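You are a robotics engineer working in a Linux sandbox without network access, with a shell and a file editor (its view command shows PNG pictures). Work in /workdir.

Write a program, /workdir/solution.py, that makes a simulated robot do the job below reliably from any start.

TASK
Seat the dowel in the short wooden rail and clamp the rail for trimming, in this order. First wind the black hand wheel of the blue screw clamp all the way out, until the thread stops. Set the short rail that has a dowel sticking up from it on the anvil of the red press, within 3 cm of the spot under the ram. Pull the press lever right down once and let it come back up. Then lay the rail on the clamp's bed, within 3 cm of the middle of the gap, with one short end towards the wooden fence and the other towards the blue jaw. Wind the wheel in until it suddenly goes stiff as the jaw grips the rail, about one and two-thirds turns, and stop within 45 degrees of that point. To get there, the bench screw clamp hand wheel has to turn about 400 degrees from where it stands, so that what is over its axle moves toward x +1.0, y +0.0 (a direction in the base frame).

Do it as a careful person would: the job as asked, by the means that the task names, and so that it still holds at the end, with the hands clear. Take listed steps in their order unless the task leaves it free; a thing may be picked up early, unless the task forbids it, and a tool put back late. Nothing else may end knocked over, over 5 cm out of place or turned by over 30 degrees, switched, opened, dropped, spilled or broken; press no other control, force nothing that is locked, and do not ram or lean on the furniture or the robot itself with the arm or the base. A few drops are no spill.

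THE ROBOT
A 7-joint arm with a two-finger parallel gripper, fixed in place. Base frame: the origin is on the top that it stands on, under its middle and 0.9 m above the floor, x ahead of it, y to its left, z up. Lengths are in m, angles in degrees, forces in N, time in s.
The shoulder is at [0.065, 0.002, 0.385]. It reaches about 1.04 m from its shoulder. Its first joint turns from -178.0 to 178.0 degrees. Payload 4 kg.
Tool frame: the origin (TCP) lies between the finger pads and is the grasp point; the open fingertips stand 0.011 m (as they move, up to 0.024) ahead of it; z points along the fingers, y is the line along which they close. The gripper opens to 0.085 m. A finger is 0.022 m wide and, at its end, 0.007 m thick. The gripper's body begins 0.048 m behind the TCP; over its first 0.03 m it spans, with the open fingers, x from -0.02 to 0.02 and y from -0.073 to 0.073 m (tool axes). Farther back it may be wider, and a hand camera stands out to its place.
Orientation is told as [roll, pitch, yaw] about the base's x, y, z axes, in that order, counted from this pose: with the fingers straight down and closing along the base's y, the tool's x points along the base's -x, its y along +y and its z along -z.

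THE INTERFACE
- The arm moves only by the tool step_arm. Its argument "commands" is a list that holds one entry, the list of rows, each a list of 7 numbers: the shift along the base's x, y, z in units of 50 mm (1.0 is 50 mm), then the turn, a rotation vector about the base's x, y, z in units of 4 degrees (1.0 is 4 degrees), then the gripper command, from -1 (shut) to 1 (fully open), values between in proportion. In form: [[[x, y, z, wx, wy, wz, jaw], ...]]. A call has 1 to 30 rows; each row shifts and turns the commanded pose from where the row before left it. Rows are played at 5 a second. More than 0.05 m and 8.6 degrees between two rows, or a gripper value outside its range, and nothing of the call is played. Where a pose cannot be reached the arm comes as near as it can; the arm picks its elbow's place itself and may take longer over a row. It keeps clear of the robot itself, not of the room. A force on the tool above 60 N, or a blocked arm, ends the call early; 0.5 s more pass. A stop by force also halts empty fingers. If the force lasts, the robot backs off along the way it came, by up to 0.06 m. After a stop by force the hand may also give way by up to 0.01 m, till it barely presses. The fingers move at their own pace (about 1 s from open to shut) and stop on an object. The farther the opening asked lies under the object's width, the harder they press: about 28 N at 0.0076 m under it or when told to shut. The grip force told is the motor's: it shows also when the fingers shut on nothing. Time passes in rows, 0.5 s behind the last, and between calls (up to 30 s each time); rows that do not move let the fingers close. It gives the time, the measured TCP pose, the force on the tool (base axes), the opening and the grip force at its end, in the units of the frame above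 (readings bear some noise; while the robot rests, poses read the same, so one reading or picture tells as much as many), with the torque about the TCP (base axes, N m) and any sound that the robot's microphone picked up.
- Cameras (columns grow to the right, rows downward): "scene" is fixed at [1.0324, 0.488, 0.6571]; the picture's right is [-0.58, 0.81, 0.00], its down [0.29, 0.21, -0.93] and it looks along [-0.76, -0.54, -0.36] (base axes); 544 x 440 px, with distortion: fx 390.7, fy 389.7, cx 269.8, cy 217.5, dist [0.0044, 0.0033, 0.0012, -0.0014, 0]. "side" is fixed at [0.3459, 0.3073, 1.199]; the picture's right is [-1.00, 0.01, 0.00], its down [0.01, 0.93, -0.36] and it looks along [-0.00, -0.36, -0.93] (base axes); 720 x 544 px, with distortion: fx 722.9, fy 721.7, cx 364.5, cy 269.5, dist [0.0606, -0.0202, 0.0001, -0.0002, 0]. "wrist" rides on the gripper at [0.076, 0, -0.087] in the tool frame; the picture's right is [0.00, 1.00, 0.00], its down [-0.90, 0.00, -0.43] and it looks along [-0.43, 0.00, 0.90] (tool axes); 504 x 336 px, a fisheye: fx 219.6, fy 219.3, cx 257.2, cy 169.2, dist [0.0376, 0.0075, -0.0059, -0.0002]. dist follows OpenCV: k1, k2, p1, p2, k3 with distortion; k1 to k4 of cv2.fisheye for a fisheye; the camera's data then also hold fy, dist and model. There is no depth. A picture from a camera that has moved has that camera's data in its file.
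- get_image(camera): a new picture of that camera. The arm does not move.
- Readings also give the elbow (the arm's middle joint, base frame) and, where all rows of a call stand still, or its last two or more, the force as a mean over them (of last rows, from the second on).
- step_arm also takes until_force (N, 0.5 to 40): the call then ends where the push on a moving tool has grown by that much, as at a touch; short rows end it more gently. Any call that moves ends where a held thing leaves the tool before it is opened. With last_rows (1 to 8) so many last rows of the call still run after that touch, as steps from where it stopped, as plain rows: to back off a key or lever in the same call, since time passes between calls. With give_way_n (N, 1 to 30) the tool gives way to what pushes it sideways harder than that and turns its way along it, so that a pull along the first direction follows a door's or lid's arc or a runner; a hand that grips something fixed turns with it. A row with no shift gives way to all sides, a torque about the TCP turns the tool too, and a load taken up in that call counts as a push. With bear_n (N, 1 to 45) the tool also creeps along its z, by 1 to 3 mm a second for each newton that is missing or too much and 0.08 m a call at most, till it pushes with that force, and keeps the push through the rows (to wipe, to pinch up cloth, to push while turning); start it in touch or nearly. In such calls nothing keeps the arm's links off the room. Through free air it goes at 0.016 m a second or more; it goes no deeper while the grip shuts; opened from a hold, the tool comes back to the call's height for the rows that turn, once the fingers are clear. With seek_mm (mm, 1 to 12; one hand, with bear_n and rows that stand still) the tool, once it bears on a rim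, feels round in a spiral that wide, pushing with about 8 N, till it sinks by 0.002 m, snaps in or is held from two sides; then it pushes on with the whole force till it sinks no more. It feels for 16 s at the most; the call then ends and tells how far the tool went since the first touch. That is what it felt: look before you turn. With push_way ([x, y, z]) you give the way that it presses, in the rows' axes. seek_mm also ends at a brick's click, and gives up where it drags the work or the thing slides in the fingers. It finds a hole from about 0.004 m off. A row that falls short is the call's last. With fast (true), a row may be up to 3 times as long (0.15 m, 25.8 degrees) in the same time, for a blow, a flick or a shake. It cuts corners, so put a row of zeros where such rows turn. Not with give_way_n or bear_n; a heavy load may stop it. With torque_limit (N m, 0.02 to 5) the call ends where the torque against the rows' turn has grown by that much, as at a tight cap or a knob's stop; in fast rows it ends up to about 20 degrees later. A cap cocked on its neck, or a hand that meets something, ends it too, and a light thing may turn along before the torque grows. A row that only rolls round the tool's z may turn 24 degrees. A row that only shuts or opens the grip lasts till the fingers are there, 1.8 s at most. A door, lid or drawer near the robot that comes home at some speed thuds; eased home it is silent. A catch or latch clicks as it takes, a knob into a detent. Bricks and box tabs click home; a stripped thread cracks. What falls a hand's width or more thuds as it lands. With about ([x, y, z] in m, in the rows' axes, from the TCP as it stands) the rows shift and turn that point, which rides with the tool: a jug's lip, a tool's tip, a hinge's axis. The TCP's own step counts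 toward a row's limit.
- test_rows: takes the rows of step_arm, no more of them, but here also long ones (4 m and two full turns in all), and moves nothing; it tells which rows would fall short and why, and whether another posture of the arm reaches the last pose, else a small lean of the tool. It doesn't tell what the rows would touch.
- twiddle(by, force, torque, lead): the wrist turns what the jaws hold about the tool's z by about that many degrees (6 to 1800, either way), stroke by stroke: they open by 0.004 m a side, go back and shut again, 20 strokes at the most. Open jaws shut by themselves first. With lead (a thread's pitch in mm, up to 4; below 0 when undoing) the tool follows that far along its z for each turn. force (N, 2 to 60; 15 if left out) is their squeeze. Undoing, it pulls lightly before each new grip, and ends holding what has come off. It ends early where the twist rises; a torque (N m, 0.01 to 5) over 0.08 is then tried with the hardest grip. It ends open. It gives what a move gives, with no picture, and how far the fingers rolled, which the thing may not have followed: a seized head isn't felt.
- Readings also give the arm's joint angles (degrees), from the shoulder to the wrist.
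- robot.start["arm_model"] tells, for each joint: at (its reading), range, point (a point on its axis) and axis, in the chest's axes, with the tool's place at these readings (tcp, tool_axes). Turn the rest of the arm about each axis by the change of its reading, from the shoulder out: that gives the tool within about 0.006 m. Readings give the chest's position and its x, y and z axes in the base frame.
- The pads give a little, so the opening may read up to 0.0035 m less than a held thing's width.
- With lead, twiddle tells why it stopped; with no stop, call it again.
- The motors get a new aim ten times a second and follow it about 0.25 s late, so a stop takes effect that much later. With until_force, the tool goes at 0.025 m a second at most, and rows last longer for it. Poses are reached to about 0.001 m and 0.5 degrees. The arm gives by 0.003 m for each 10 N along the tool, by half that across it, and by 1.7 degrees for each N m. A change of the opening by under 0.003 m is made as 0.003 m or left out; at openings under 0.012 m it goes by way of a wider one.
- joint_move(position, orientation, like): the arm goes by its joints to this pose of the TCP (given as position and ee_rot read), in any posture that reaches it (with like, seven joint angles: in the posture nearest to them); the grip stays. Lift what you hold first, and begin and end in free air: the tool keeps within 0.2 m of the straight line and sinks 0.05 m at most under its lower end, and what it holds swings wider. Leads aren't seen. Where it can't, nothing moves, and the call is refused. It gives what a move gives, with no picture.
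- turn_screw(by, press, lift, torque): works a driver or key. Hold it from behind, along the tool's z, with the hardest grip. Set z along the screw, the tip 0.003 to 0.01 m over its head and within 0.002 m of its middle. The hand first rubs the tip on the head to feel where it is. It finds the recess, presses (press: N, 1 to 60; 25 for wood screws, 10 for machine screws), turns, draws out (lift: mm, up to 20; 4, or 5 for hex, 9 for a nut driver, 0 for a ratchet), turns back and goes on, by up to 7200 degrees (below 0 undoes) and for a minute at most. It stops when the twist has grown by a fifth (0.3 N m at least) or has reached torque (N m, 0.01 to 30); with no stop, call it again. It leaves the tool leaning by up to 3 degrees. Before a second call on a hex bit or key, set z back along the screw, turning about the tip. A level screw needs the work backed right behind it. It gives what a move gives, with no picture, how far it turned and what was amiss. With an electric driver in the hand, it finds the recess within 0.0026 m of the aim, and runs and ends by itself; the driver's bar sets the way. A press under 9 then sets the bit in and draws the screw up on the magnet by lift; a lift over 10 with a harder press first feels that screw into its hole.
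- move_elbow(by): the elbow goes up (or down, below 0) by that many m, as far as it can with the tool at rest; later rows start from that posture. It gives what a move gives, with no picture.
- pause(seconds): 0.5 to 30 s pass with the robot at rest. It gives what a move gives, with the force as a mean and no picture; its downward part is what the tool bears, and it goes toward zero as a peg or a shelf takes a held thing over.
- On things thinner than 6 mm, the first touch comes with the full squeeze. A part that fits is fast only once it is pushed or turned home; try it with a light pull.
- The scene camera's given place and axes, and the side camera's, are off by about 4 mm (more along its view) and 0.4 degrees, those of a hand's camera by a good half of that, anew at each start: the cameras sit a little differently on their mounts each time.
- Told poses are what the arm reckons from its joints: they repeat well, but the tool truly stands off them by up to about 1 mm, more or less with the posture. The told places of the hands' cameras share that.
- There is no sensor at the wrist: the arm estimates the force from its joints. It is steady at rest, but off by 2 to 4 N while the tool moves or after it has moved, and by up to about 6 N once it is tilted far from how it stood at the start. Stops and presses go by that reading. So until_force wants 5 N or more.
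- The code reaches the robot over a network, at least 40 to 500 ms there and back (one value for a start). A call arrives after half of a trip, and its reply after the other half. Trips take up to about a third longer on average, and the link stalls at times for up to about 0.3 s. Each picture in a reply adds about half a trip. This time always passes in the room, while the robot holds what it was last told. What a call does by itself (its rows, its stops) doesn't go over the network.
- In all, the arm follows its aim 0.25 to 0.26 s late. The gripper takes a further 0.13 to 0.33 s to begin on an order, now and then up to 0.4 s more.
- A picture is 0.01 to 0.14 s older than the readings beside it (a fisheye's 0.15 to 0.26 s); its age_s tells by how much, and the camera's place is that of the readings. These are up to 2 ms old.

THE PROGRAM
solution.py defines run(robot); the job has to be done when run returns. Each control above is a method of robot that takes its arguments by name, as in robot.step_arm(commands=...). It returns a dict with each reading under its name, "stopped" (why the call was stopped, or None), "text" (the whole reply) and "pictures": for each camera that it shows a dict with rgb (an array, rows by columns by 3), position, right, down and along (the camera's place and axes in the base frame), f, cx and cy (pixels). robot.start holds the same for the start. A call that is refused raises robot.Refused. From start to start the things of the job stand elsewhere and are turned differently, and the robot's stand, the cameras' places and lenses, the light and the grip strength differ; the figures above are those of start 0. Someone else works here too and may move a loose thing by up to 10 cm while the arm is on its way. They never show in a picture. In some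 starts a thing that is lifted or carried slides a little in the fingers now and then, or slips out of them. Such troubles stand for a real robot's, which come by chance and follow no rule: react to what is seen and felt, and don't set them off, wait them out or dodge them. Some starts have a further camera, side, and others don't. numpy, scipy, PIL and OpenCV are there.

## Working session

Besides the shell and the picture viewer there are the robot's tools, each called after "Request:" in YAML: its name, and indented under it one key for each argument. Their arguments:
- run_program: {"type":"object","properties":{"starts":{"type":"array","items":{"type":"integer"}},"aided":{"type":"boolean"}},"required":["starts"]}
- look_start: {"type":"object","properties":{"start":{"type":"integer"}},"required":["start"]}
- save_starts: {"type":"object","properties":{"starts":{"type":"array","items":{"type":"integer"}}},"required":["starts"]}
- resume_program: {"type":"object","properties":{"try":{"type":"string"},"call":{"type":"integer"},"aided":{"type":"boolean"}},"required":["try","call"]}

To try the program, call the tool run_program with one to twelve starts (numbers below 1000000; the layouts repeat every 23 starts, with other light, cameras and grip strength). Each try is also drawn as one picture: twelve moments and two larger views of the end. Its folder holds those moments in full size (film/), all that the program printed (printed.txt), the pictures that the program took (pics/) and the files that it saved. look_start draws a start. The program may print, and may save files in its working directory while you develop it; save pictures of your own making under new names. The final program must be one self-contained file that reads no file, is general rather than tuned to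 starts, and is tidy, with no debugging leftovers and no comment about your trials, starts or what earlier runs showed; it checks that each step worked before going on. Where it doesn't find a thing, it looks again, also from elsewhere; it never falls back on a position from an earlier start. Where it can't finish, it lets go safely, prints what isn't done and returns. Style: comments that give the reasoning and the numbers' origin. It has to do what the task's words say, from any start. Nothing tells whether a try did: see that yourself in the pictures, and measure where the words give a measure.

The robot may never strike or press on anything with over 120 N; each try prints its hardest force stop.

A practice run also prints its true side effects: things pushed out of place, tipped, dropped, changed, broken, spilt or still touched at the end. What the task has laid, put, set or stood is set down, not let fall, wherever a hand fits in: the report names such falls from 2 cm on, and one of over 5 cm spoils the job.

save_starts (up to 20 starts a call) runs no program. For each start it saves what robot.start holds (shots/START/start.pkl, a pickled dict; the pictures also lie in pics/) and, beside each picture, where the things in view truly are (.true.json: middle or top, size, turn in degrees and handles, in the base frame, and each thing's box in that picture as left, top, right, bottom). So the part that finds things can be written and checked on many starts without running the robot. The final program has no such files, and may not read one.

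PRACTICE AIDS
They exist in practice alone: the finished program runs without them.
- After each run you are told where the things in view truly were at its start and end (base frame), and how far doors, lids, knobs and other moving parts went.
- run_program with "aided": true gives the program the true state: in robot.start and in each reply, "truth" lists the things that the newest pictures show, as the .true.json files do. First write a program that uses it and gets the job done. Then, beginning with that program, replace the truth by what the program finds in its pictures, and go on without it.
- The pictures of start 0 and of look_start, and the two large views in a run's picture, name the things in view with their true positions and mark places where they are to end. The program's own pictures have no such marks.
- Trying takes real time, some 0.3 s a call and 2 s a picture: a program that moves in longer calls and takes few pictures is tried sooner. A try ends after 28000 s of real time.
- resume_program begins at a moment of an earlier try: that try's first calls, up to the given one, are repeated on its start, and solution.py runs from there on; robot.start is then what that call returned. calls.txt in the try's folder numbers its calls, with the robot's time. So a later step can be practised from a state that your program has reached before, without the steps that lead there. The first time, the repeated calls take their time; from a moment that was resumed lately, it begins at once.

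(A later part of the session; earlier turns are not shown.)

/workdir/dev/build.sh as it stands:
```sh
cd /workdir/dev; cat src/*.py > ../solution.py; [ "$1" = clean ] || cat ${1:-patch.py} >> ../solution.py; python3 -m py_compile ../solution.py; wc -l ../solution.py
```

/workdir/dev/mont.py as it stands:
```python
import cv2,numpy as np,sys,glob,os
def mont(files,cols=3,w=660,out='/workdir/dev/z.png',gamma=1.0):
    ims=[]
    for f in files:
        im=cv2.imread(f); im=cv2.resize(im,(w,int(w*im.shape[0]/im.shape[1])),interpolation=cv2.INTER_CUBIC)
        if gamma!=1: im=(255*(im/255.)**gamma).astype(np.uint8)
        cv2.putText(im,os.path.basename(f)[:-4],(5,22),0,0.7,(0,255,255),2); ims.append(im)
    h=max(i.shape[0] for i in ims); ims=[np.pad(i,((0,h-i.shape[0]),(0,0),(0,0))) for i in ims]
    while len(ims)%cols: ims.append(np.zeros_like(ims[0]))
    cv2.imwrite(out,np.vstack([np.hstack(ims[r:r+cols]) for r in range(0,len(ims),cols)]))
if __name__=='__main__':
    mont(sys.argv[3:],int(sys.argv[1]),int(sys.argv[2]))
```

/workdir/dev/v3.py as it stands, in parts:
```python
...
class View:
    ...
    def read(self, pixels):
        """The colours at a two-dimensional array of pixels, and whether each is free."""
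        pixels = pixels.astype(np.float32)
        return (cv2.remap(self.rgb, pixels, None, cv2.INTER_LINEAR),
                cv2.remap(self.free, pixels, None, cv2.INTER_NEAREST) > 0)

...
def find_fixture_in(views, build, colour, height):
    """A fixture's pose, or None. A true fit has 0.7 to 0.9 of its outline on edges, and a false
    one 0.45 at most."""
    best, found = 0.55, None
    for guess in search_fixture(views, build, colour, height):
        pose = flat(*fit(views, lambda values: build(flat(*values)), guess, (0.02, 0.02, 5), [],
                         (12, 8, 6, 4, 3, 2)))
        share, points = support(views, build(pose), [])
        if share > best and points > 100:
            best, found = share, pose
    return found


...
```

Request:
run_program:
  starts: [1012,234,289,35,259,263,29,32]

```text
start 1012: the program ran to its end; ended at 389 s after 223 calls; force stops 0; side effects: none; picture: runs/024_start1012/film.png
truly, at the start (base frame, m): bench screw clamp hand wheel middle [0.297, 0.142, 0.04], turned to 400.0 degrees (shut 0.0, open 1800.0); rail with a started dowel middle [0.474, -0.128, 0.015], turned 90.0 degrees; press anvil top [0.6, -0.12, 0.03], turned 180.0 degrees; dowel press lever middle [0.551, -0.165, 0.348], turned to -0.0 degrees (shut 0.0, open 100.0); clamp bed top [0.3, -0.165, 0.018], turned 180.0 degrees
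truly, at the end (base frame, m): bench screw clamp hand wheel middle [0.302, 0.138, 0.045], turned to 602.2 degrees (shut 0.0, open 1800.0); rail with a started dowel middle [0.308, -0.165, 0.033], turned 90.0 degrees; press anvil top [0.6, -0.12, 0.03], turned 180.0 degrees; dowel press lever middle [0.551, -0.165, 0.348], turned to -0.0 degrees (shut 0.0, open 100.0); clamp bed top [0.3, -0.165, 0.018], turned 180.0 degrees; beech dowel middle [0.308, -0.165, 0.039], slid to 0.016 (shut 0.0, open 0.016); bench screw clamp jaw middle [0.3, -0.053, 0.039], slid to 0.0134 (shut 0.0, open 0.04); pine block with wet glue on its edge middle [0.3, -0.4, 0.019], turned 0.0 degrees; dowel press ram middle [0.6, -0.12, 0.22], slid to 0.0 (shut 0.0, open 0.056); plain pine block middle [0.3, -0.5, 0.019], turned 0.0 degrees; lag screw middle [0.164, -0.485, 0.369], turned 177.0 degrees
truly, parts that move: bench screw clamp hand wheel turns from 0 (shut) to 1800 (open) degrees: 400 at the start, -0 to 603.1 on the way, 602.2 at the end; dowel press lever turns from 0 (shut) to 100 (open) degrees: -0 at the start, -0 to 79.7 on the way, -0 at the end; dowel press ram slides from 0 (shut) to 56 (open) mm: -0 at the start, -0 to 44.6 on the way, 0 at the end; beech dowel slides from 0 (shut) to 16 (open) mm: 0 at the start, 0 to 16 on the way, 16 at the end; bench screw clamp jaw slides from 0 (shut) to 40 (open) mm: 8.9 at the start, 0 to 13.4 on the way, 13.4 at the end
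The wheel is wound out to its stop.
The rail lies under the ram.
The dowel is pressed home and the lever is back up.
The rail lies in the clamp's gap.
The rail is clamped; the wheel went stiff after 601 degrees.
Done.

start 234: the program ran to its end; ended at 427 s after 246 calls; force stops 0; side effects: none; picture: runs/024_start234/film.png
truly, at the start (base frame, m): bench screw clamp hand wheel middle [0.11, 0.311, 0.04], turned to 400.0 degrees (shut 0.0, open 1800.0); rail with a started dowel middle [0.51, 0.534, 0.015], turned 135.0 degrees; press anvil top [0.509, 0.339, 0.03], turned -135.0 degrees; dowel press lever middle [0.506, 0.272, 0.348], turned to -0.0 degrees (shut 0.0, open 100.0); clamp bed top [0.329, 0.095, 0.018], turned -135.0 degrees; tile levelling wedge middle [0.454, -0.225, 0.516], turned -138.0 degrees; mending plate middle [0.46, -0.227, 0.436], turned -136.0 degrees; mending plate middle [0.434, -0.249, 0.436], turned -136.0 degrees; second left screw drawer middle [0.467, -0.261, 0.525], slid to 0.0 (shut 0.0, open 0.125); top left screw drawer middle [0.467, -0.261, 0.598], slid to 0.0 (shut 0.0, open 0.125); third left screw drawer middle [0.467, -0.261, 0.452], slid to 0.0 (shut 0.0, open 0.125); brass cabinet knob middle [0.375, -0.288, 0.521], turned -117.0 degrees; lag screw middle [0.458, -0.227, 0.369], turned -138.0 degrees; magnetic catch middle [0.364, -0.29, 0.441], turned -136.0 degrees; lag screw middle [0.433, -0.252, 0.369], turned -133.0 degrees; bottom left screw drawer middle [0.467, -0.261, 0.379], slid to 0.0 (shut 0.0, open 0.125)
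truly, at the end (base frame, m): bench screw clamp hand wheel middle [0.116, 0.311, 0.045], turned to 603.8 degrees (shut 0.0, open 1800.0); rail with a started dowel middle [0.336, 0.102, 0.033], turned 135.0 degrees; press anvil top [0.509, 0.339, 0.03], turned -135.0 degrees; dowel press lever middle [0.506, 0.272, 0.348], turned to -0.0 degrees (shut 0.0, open 100.0); clamp bed top [0.329, 0.095, 0.018], turned -135.0 degrees; beech dowel middle [0.336, 0.102, 0.039], slid to 0.016 (shut 0.0, open 0.016); bench screw clamp jaw middle [0.249, 0.175, 0.039], slid to 0.0134 (shut 0.0, open 0.04); pine block with wet glue on its edge middle [0.495, -0.071, 0.019], turned 45.0 degrees; dowel press ram middle [0.509, 0.339, 0.22], slid to 0.0 (shut 0.0, open 0.056); plain pine block middle [0.566, -0.142, 0.019], turned 45.0 degrees; lag screw middle [0.433, -0.252, 0.369], turned -133.0 degrees
truly, parts that move: bench screw clamp hand wheel turns from 0 (shut) to 1800 (open) degrees: 400 at the start, 0 to 603.8 on the way, 603.8 at the end; dowel press lever turns from 0 (shut) to 100 (open) degrees: -0 at the start, -0 to 79.7 on the way, -0 at the end; second left screw drawer slides from 0 (shut) to 125 (open) mm: 0 at the start, 0 to 0 on the way, 0 at the end; top left screw drawer slides from 0 (shut) to 125 (open) mm: 0 at the start, 0 to 0 on the way, 0 at the end; third left screw drawer slides from 0 (shut) to 125 (open) mm: 0 at the start, 0 to 0 on the way, 0 at the end; bottom left screw drawer slides from 0 (shut) to 125 (open) mm: 0 at the start, 0 to 0 on the way, 0 at the end; dowel press ram slides from 0 (shut) to 56 (open) mm: -0 at the start, -0 to 44.6 on the way, 0 at the end; beech dowel slides from 0 (shut) to 16 (open) mm: 0 at the start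, 0 to 16 on the way, 16 at the end
The wheel is wound out to its stop.
The rail lies under the ram.
The dowel is pressed home and the lever is back up.
The rail has slid in the fingers.
The rail lies in the clamp's gap.
The rail is clamped; the wheel went stiff after 601 degrees.
Done.

start 289: the program ran to its end; ended at 372 s after 214 calls; force stops 0; side effects: none; picture: runs/024_start289/film.png
truly, at the start (base frame, m): bench screw clamp hand wheel middle [0.311, -0.109, 0.04], turned to 400.0 degrees (shut 0.0, open 1800.0); rail with a started dowel middle [0.485, -0.382, 0.015], turned 45.0 degrees; press anvil top [0.34, -0.509, 0.03], turned 135.0 degrees; dowel press lever middle [0.273, -0.506, 0.348], turned to -0.0 degrees (shut 0.0, open 100.0); clamp bed top [0.096, -0.329, 0.018], turned 135.0 degrees
truly, at the end (base frame, m): bench screw clamp hand wheel middle [0.311, -0.115, 0.045], turned to 603.7 degrees (shut 0.0, open 1800.0); rail with a started dowel middle [0.103, -0.336, 0.033], turned 45.0 degrees; press anvil top [0.34, -0.509, 0.03], turned 135.0 degrees; dowel press lever middle [0.273, -0.506, 0.348], turned to -0.0 degrees (shut 0.0, open 100.0); clamp bed top [0.096, -0.329, 0.018], turned 135.0 degrees; beech dowel middle [0.103, -0.336, 0.039], slid to 0.016 (shut 0.0, open 0.016); bench screw clamp jaw middle [0.175, -0.249, 0.039], slid to 0.0134 (shut 0.0, open 0.04); pine block with wet glue on its edge middle [-0.071, -0.495, 0.019], turned -45.0 degrees; dowel press ram middle [0.34, -0.509, 0.22], slid to 0.0 (shut 0.0, open 0.056); plain pine block middle [-0.141, -0.566, 0.019], turned -45.0 degrees; lag screw middle [-0.252, -0.433, 0.369], turned 137.0 degrees
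truly, parts that move: bench screw clamp hand wheel turns from 0 (shut) to 1800 (open) degrees: 400 at the start, 0 to 603.7 on the way, 603.7 at the end; dowel press lever turns from 0 (shut) to 100 (open) degrees: -0 at the start, -0 to 79.6 on the way, -0 at the end; dowel press ram slides from 0 (shut) to 56 (open) mm: -0 at the start, -0 to 44.6 on the way, 0 at the end; beech dowel slides from 0 (shut) to 16 (open) mm: 0 at the start, 0 to 16 on the way, 16 at the end; bench screw clamp jaw slides from 0 (shut) to 40 (open) mm: 8.9 at the start, 0 to 13.4 on the way, 13.4 at the end
The wheel is wound out to its stop.
The rail lies under the ram.
The dowel is pressed home and the lever is back up.
The hand touched something.
The rail lies in the clamp's gap.
The rail is clamped; the wheel went stiff after 601 degrees.
Done.

start 35: the program ran to its end; ended at 352 s after 200 calls; force stops 0; side effects: none; picture: runs/024_start35/film.png
truly, at the start (base frame, m): bench screw clamp hand wheel middle [0.297, 0.142, 0.04], turned to 400.0 degrees (shut 0.0, open 1800.0); rail with a started dowel middle [0.475, 0.035, 0.015], turned 90.0 degrees; press anvil top [0.6, -0.12, 0.03], turned 180.0 degrees; dowel press lever middle [0.551, -0.165, 0.348], turned to -0.0 degrees (shut 0.0, open 100.0); clamp bed top [0.3, -0.165, 0.018], turned 180.0 degrees
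truly, at the end (base frame, m): bench screw clamp hand wheel middle [0.302, 0.138, 0.045], turned to 601.9 degrees (shut 0.0, open 1800.0); rail with a started dowel middle [0.308, -0.165, 0.033], turned 90.0 degrees; press anvil top [0.6, -0.12, 0.03], turned 180.0 degrees; dowel press lever middle [0.551, -0.165, 0.348], turned to -0.0 degrees (shut 0.0, open 100.0); clamp bed top [0.3, -0.165, 0.018], turned 180.0 degrees; beech dowel middle [0.308, -0.165, 0.039], slid to 0.016 (shut 0.0, open 0.016); bench screw clamp jaw middle [0.3, -0.053, 0.039], slid to 0.0134 (shut 0.0, open 0.04); pine block with wet glue on its edge middle [0.3, -0.4, 0.019], turned 0.0 degrees; dowel press ram middle [0.6, -0.12, 0.22], slid to 0.0 (shut 0.0, open 0.056); plain pine block middle [0.3, -0.5, 0.019], turned 0.0 degrees; lag screw middle [0.128, -0.485, 0.369], turned -178.0 degrees
truly, parts that move: bench screw clamp hand wheel turns from 0 (shut) to 1800 (open) degrees: 400 at the start, -0 to 602.8 on the way, 601.9 at the end; dowel press lever turns from 0 (shut) to 100 (open) degrees: -0 at the start, -0 to 79.7 on the way, -0 at the end; dowel press ram slides from 0 (shut) to 56 (open) mm: -0 at the start, -0 to 44.6 on the way, 0 at the end; beech dowel slides from 0 (shut) to 16 (open) mm: 0 at the start, 0 to 16 on the way, 16 at the end; bench screw clamp jaw slides from 0 (shut) to 40 (open) mm: 8.9 at the start, 0 to 13.4 on the way, 13.4 at the end
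The wheel is wound out to its stop.
The rail lies under the ram.
The dowel is pressed home and the lever is back up.
The rail lies in the clamp's gap.
The rail is clamped; the wheel went stiff after 602 degrees.
Done.

start 259: the program ran to its end; ended at 458 s after 224 calls; force stops 0; side effects: none; picture: runs/024_start259/film.png
truly, at the start (base frame, m): bench screw clamp hand wheel middle [0.11, 0.311, 0.04], turned to 400.0 degrees (shut 0.0, open 1800.0); rail with a started dowel middle [0.41, 0.263, 0.015], turned 135.0 degrees; press anvil top [0.509, 0.339, 0.03], turned -135.0 degrees; dowel press lever middle [0.506, 0.272, 0.348], turned to -0.0 degrees (shut 0.0, open 100.0); clamp bed top [0.329, 0.095, 0.018], turned -135.0 degrees; tile levelling wedge middle [0.454, -0.225, 0.516], turned -138.0 degrees; mending plate middle [0.46, -0.227, 0.436], turned -136.0 degrees; second left screw drawer middle [0.467, -0.261, 0.525], slid to 0.0 (shut 0.0, open 0.125); mending plate middle [0.434, -0.249, 0.436], turned -136.0 degrees; top left screw drawer middle [0.467, -0.261, 0.598], slid to 0.0 (shut 0.0, open 0.125); brass cabinet knob middle [0.375, -0.288, 0.521], turned -117.0 degrees; third left screw drawer middle [0.467, -0.261, 0.452], slid to 0.0 (shut 0.0, open 0.125); lag screw middle [0.458, -0.227, 0.369], turned -138.0 degrees; magnetic catch middle [0.364, -0.29, 0.441], turned -136.0 degrees; lag screw middle [0.433, -0.252, 0.369], turned -133.0 degrees; bottom left screw drawer middle [0.467, -0.261, 0.379], slid to 0.0 (shut 0.0, open 0.125)
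truly, at the end (base frame, m): bench screw clamp hand wheel middle [0.116, 0.311, 0.045], turned to 603.7 degrees (shut 0.0, open 1800.0); rail with a started dowel middle [0.336, 0.103, 0.033], turned 135.0 degrees; press anvil top [0.509, 0.339, 0.03], turned -135.0 degrees; dowel press lever middle [0.506, 0.272, 0.348], turned to -0.0 degrees (shut 0.0, open 100.0); clamp bed top [0.329, 0.095, 0.018], turned -135.0 degrees; beech dowel middle [0.336, 0.103, 0.039], slid to 0.016 (shut 0.0, open 0.016); bench screw clamp jaw middle [0.249, 0.175, 0.039], slid to 0.0134 (shut 0.0, open 0.04); pine block with wet glue on its edge middle [0.495, -0.071, 0.019], turned 45.0 degrees; dowel press ram middle [0.509, 0.339, 0.22], slid to 0.0 (shut 0.0, open 0.056); plain pine block middle [0.566, -0.142, 0.019], turned 45.0 degrees; lag screw middle [0.433, -0.252, 0.369], turned -133.0 degrees
truly, parts that move: bench screw clamp hand wheel turns from 0 (shut) to 1800 (open) degrees: 400 at the start, -0 to 603.7 on the way, 603.7 at the end; dowel press lever turns from 0 (shut) to 100 (open) degrees: -0 at the start, -0 to 79.7 on the way, -0 at the end; second left screw drawer slides from 0 (shut) to 125 (open) mm: 0 at the start, 0 to 0 on the way, 0 at the end; top left screw drawer slides from 0 (shut) to 125 (open) mm: 0 at the start, 0 to 0 on the way, 0 at the end; third left screw drawer slides from 0 (shut) to 125 (open) mm: 0 at the start, 0 to 0 on the way, 0 at the end; bottom left screw drawer slides from 0 (shut) to 125 (open) mm: 0 at the start, 0 to 0 on the way, 0 at the end; dowel press ram slides from 0 (shut) to 56 (open) mm: -0 at the start, -0 to 44.6 on the way, 0 at the end; beech dowel slides from 0 (shut) to 16 (open) mm: 0 at the start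, 0 to 16 on the way, 16 at the end
The wheel is wound out to its stop.
The rail lies under the ram.
The dowel is pressed home and the lever is back up.
The rail lies in the clamp's gap.
The rail is clamped; the wheel went stiff after 601 degrees.
Done.

start 263: the program ran to its end; ended at 520 s after 253 calls; force stops 0; side effects: none; picture: runs/024_start263/film.png
truly, at the start (base frame, m): bench screw clamp hand wheel middle [0.11, 0.311, 0.04], turned to 400.0 degrees (shut 0.0, open 1800.0); rail with a started dowel middle [0.596, 0.466, 0.015], turned 135.0 degrees; press anvil top [0.509, 0.339, 0.03], turned -135.0 degrees; dowel press lever middle [0.506, 0.272, 0.348], turned to -0.0 degrees (shut 0.0, open 100.0); clamp bed top [0.329, 0.095, 0.018], turned -135.0 degrees; dowel press ram middle [0.509, 0.339, 0.22], slid to -0.0 (shut 0.0, open 0.056)
truly, at the end (base frame, m): bench screw clamp hand wheel middle [0.116, 0.311, 0.045], turned to 602.4 degrees (shut 0.0, open 1800.0); rail with a started dowel middle [0.336, 0.102, 0.033], turned 135.0 degrees; press anvil top [0.509, 0.339, 0.03], turned -135.0 degrees; dowel press lever middle [0.506, 0.272, 0.348], turned to -0.0 degrees (shut 0.0, open 100.0); clamp bed top [0.329, 0.095, 0.018], turned -135.0 degrees; beech dowel middle [0.336, 0.102, 0.039], slid to 0.016 (shut 0.0, open 0.016); bench screw clamp jaw middle [0.249, 0.175, 0.039], slid to 0.0134 (shut 0.0, open 0.04); pine block with wet glue on its edge middle [0.495, -0.071, 0.019], turned 45.0 degrees; dowel press ram middle [0.509, 0.339, 0.22], slid to 0.0 (shut 0.0, open 0.056); plain pine block middle [0.566, -0.142, 0.019], turned 45.0 degrees; lag screw middle [0.458, -0.227, 0.369],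 turned -138.0 degrees
truly, parts that move: bench screw clamp hand wheel turns from 0 (shut) to 1800 (open) degrees: 400 at the start, 0 to 603 on the way, 602.4 at the end; dowel press lever turns from 0 (shut) to 100 (open) degrees: -0 at the start, -0 to 79.6 on the way, -0 at the end; dowel press ram slides from 0 (shut) to 56 (open) mm: -0 at the start, -0 to 44.6 on the way, 0 at the end; beech dowel slides from 0 (shut) to 16 (open) mm: 0 at the start, 0 to 16 on the way, 16 at the end; bench screw clamp jaw slides from 0 (shut) to 40 (open) mm: 8.9 at the start, 0 to 13.4 on the way, 13.4 at the end; disc sander stop key slides from 0 (shut) to 4 (open) mm: -0 at the start, -0 to -0 on the way, -0 at the end; disc sander start key slides from 0 (shut) to 4 (open) mm: -0 at the start, -0 to -0 on the way, -0 at the end; disc sander abrasive disc turns from 0 (shut) to 360 (open) degrees: 0 at the start, 0 to 0 on the way, 0 at the end
The wheel is wound out to its stop.
The rail has slipped out of the fingers.
The rail lies under the ram.
The dowel is pressed home and the lever is back up.
The hand touched something.
The rail lies in the clamp's gap.
The rail is clamped; the wheel went stiff after 599 degrees.
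Done.

start 29: the program ran to its end; ended at 433 s after 219 calls; force stops 0; side effects: none; picture: runs/024_start29/film.png
truly, at the start (base frame, m): bench screw clamp hand wheel middle [0.11, 0.311, 0.04], turned to 400.0 degrees (shut 0.0, open 1800.0); rail with a started dowel middle [0.41, 0.263, 0.015], turned 135.0 degrees; press anvil top [0.509, 0.339, 0.03], turned -135.0 degrees; dowel press lever middle [0.506, 0.272, 0.348], turned to -0.0 degrees (shut 0.0, open 100.0); clamp bed top [0.329, 0.095, 0.018], turned -135.0 degrees
truly, at the end (base frame, m): bench screw clamp hand wheel middle [0.116, 0.311, 0.045], turned to 603.3 degrees (shut 0.0, open 1800.0); rail with a started dowel middle [0.334, 0.1, 0.033], turned 135.0 degrees; press anvil top [0.509, 0.339, 0.03], turned -135.0 degrees; dowel press lever middle [0.506, 0.272, 0.348], turned to -0.0 degrees (shut 0.0, open 100.0); clamp bed top [0.329, 0.095, 0.018], turned -135.0 degrees; beech dowel middle [0.334, 0.1, 0.039], slid to 0.016 (shut 0.0, open 0.016); bench screw clamp jaw middle [0.249, 0.175, 0.039], slid to 0.0134 (shut 0.0, open 0.04); pine block with wet glue on its edge middle [0.495, -0.071, 0.019], turned 45.0 degrees; dowel press ram middle [0.509, 0.339, 0.22], slid to 0.0 (shut 0.0, open 0.056); plain pine block middle [0.566, -0.141, 0.019], turned 45.0 degrees; lag screw middle [0.458, -0.227, 0.369], turned -138.0 degrees; lag screw middle [0.433, -0.252, 0.369], turned -133.0 degrees
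truly, parts that move: bench screw clamp hand wheel turns from 0 (shut) to 1800 (open) degrees: 400 at the start, -0 to 603.7 on the way, 603.3 at the end; dowel press lever turns from 0 (shut) to 100 (open) degrees: -0 at the start, -0 to 79.6 on the way, -0 at the end; dowel press ram slides from 0 (shut) to 56 (open) mm: -0 at the start, -0 to 44.6 on the way, 0 at the end; beech dowel slides from 0 (shut) to 16 (open) mm: 0 at the start, 0 to 16 on the way, 16 at the end; bench screw clamp jaw slides from 0 (shut) to 40 (open) mm: 8.9 at the start, 0 to 13.4 on the way, 13.4 at the end
The wheel is wound out to its stop.
The rail lies under the ram.
The dowel is pressed home and the lever is back up.
The rail lies in the clamp's gap.
The rail is clamped; the wheel went stiff after 603 degrees.
Done.

start 32: the program ran to its end; ended at 494 s after 227 calls; force stops 0; side effects: none; picture: runs/024_start32/film.png
truly, at the start (base frame, m): bench screw clamp hand wheel middle [0.311, -0.109, 0.04], turned to 400.0 degrees (shut 0.0, open 1800.0); rail with a started dowel middle [0.48, -0.449, 0.015], turned 45.0 degrees; press anvil top [0.34, -0.509, 0.03], turned 135.0 degrees; dowel press lever middle [0.273, -0.506, 0.348], turned to -0.0 degrees (shut 0.0, open 100.0); clamp bed top [0.096, -0.329, 0.018], turned 135.0 degrees
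truly, at the end (base frame, m): bench screw clamp hand wheel middle [0.311, -0.116, 0.045], turned to 603.5 degrees (shut 0.0, open 1800.0); rail with a started dowel middle [0.1, -0.334, 0.033], turned 45.0 degrees; press anvil top [0.34, -0.509, 0.03], turned 135.0 degrees; dowel press lever middle [0.273, -0.506, 0.348], turned to -0.0 degrees (shut 0.0, open 100.0); clamp bed top [0.096, -0.329, 0.018], turned 135.0 degrees; beech dowel middle [0.1, -0.334, 0.039], slid to 0.016 (shut 0.0, open 0.016); bench screw clamp jaw middle [0.175, -0.249, 0.039], slid to 0.0134 (shut 0.0, open 0.04); pine block with wet glue on its edge middle [-0.071, -0.495, 0.019], turned -45.0 degrees; dowel press ram middle [0.34, -0.509, 0.22], slid to 0.0 (shut 0.0, open 0.056); plain pine block middle [-0.141, -0.566, 0.019], turned -45.0 degrees
truly, parts that move: bench screw clamp hand wheel turns from 0 (shut) to 1800 (open) degrees: 400 at the start, -0 to 603.5 on the way, 603.5 at the end; dowel press lever turns from 0 (shut) to 100 (open) degrees: -0 at the start, -0 to 79.7 on the way, -0 at the end; dowel press ram slides from 0 (shut) to 56 (open) mm: -0 at the start, -0 to 44.6 on the way, 0 at the end; beech dowel slides from 0 (shut) to 16 (open) mm: 0 at the start, 0 to 16 on the way, 16 at the end; bench screw clamp jaw slides from 0 (shut) to 40 (open) mm: 8.9 at the start, 0 to 13.4 on the way, 13.4 at the end
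The wheel is wound out to its stop.
The rail lies under the ram.
The dowel is pressed home and the lever is back up.
The hand touched something.
The rail lies in the clamp's gap.
The rail is clamped; the wheel went stiff after 601 degrees.
Done.
```

```bash
cd /workdir/dev && cmp ../solution.py v3.py && echo same && for s in 024_start289 024_start263 024_start32 018_start1015; do echo $s $(ls ../runs/$s/pics/*wrist.png | xargs -n1 basename | cut -c1-3); done
```

```text
same
024_start289 000 005 009 012 017 021 026 077 080 085 095 105 133 136 146 150 164 168 177 187 191 247 251
024_start263 000 005 009 013 018 023 028 081 085 088 104 108 124 128 137 146 177 180 190 193 209 212 221 231 236 292 296
024_start32 000 005 009 013 018 022 027 087 090 095 105 115 143 146 156 160 174 178 187 196 200 264 268
018_start1015 000 005 009 012 017 022 027 085 089 093 102 112 143 146 156 159 175 179 188 198 202 266 270
```

```bash
cd /workdir/dev && R=../runs; python3 mont.py 4 400 $R/024_start289/pics/{136,146}_wrist.png $R/024_start263/pics/{180,190}_wrist.png $R/024_start32/pics/{146,156}_wrist.png $R/018_start1015/pics/{146,156}_wrist.png
```

```text
(no output)
```

View /workdir/dev/z.png

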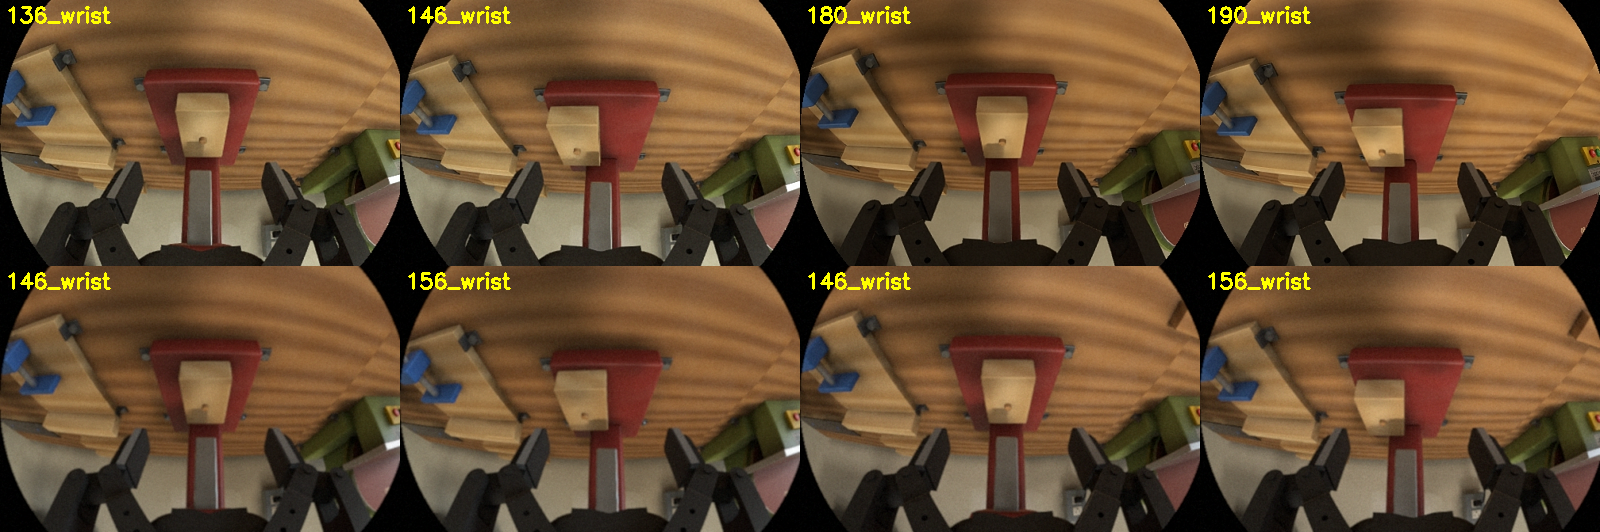

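```bash
cd /workdir/dev && python3 - <<'E'
p='src/b_vis.py'; s=open(p).read()
a='''A true fit has 0.7 to 0.9 of its outline on edges, and a false
    one 0.45 at most."""'''
b='''A true fit has 0.65 or more of its outline on edges, and a
    false one 0.45 at most."""'''
assert s.count(a)==1; open(p,'w').write(s.replace(a,b))
E
bash build.sh clean; awk 'length>100{print FNR}' ../solution.py; cp ../solution.py v4.py; diff v3.py v4.py; grep -n -i "start [0-9]\|trial\|debug\|truth\|log\.txt" ../solution.py
```

```text
1157 ../solution.py
427,428c427,428
<     """A fixture's pose, or None. A true fit has 0.7 to 0.9 of its outline on edges, and a false
<     one 0.45 at most."""
---
>     """A fixture's pose, or None. A true fit has 0.65 or more of its outline on edges, and a
>     false one 0.45 at most."""
364:        def misses(trial):
365:            parts, result = build(trial), []
367:                pose = view.told @ mount_error(trial[-6:]) if calibrate else None
```

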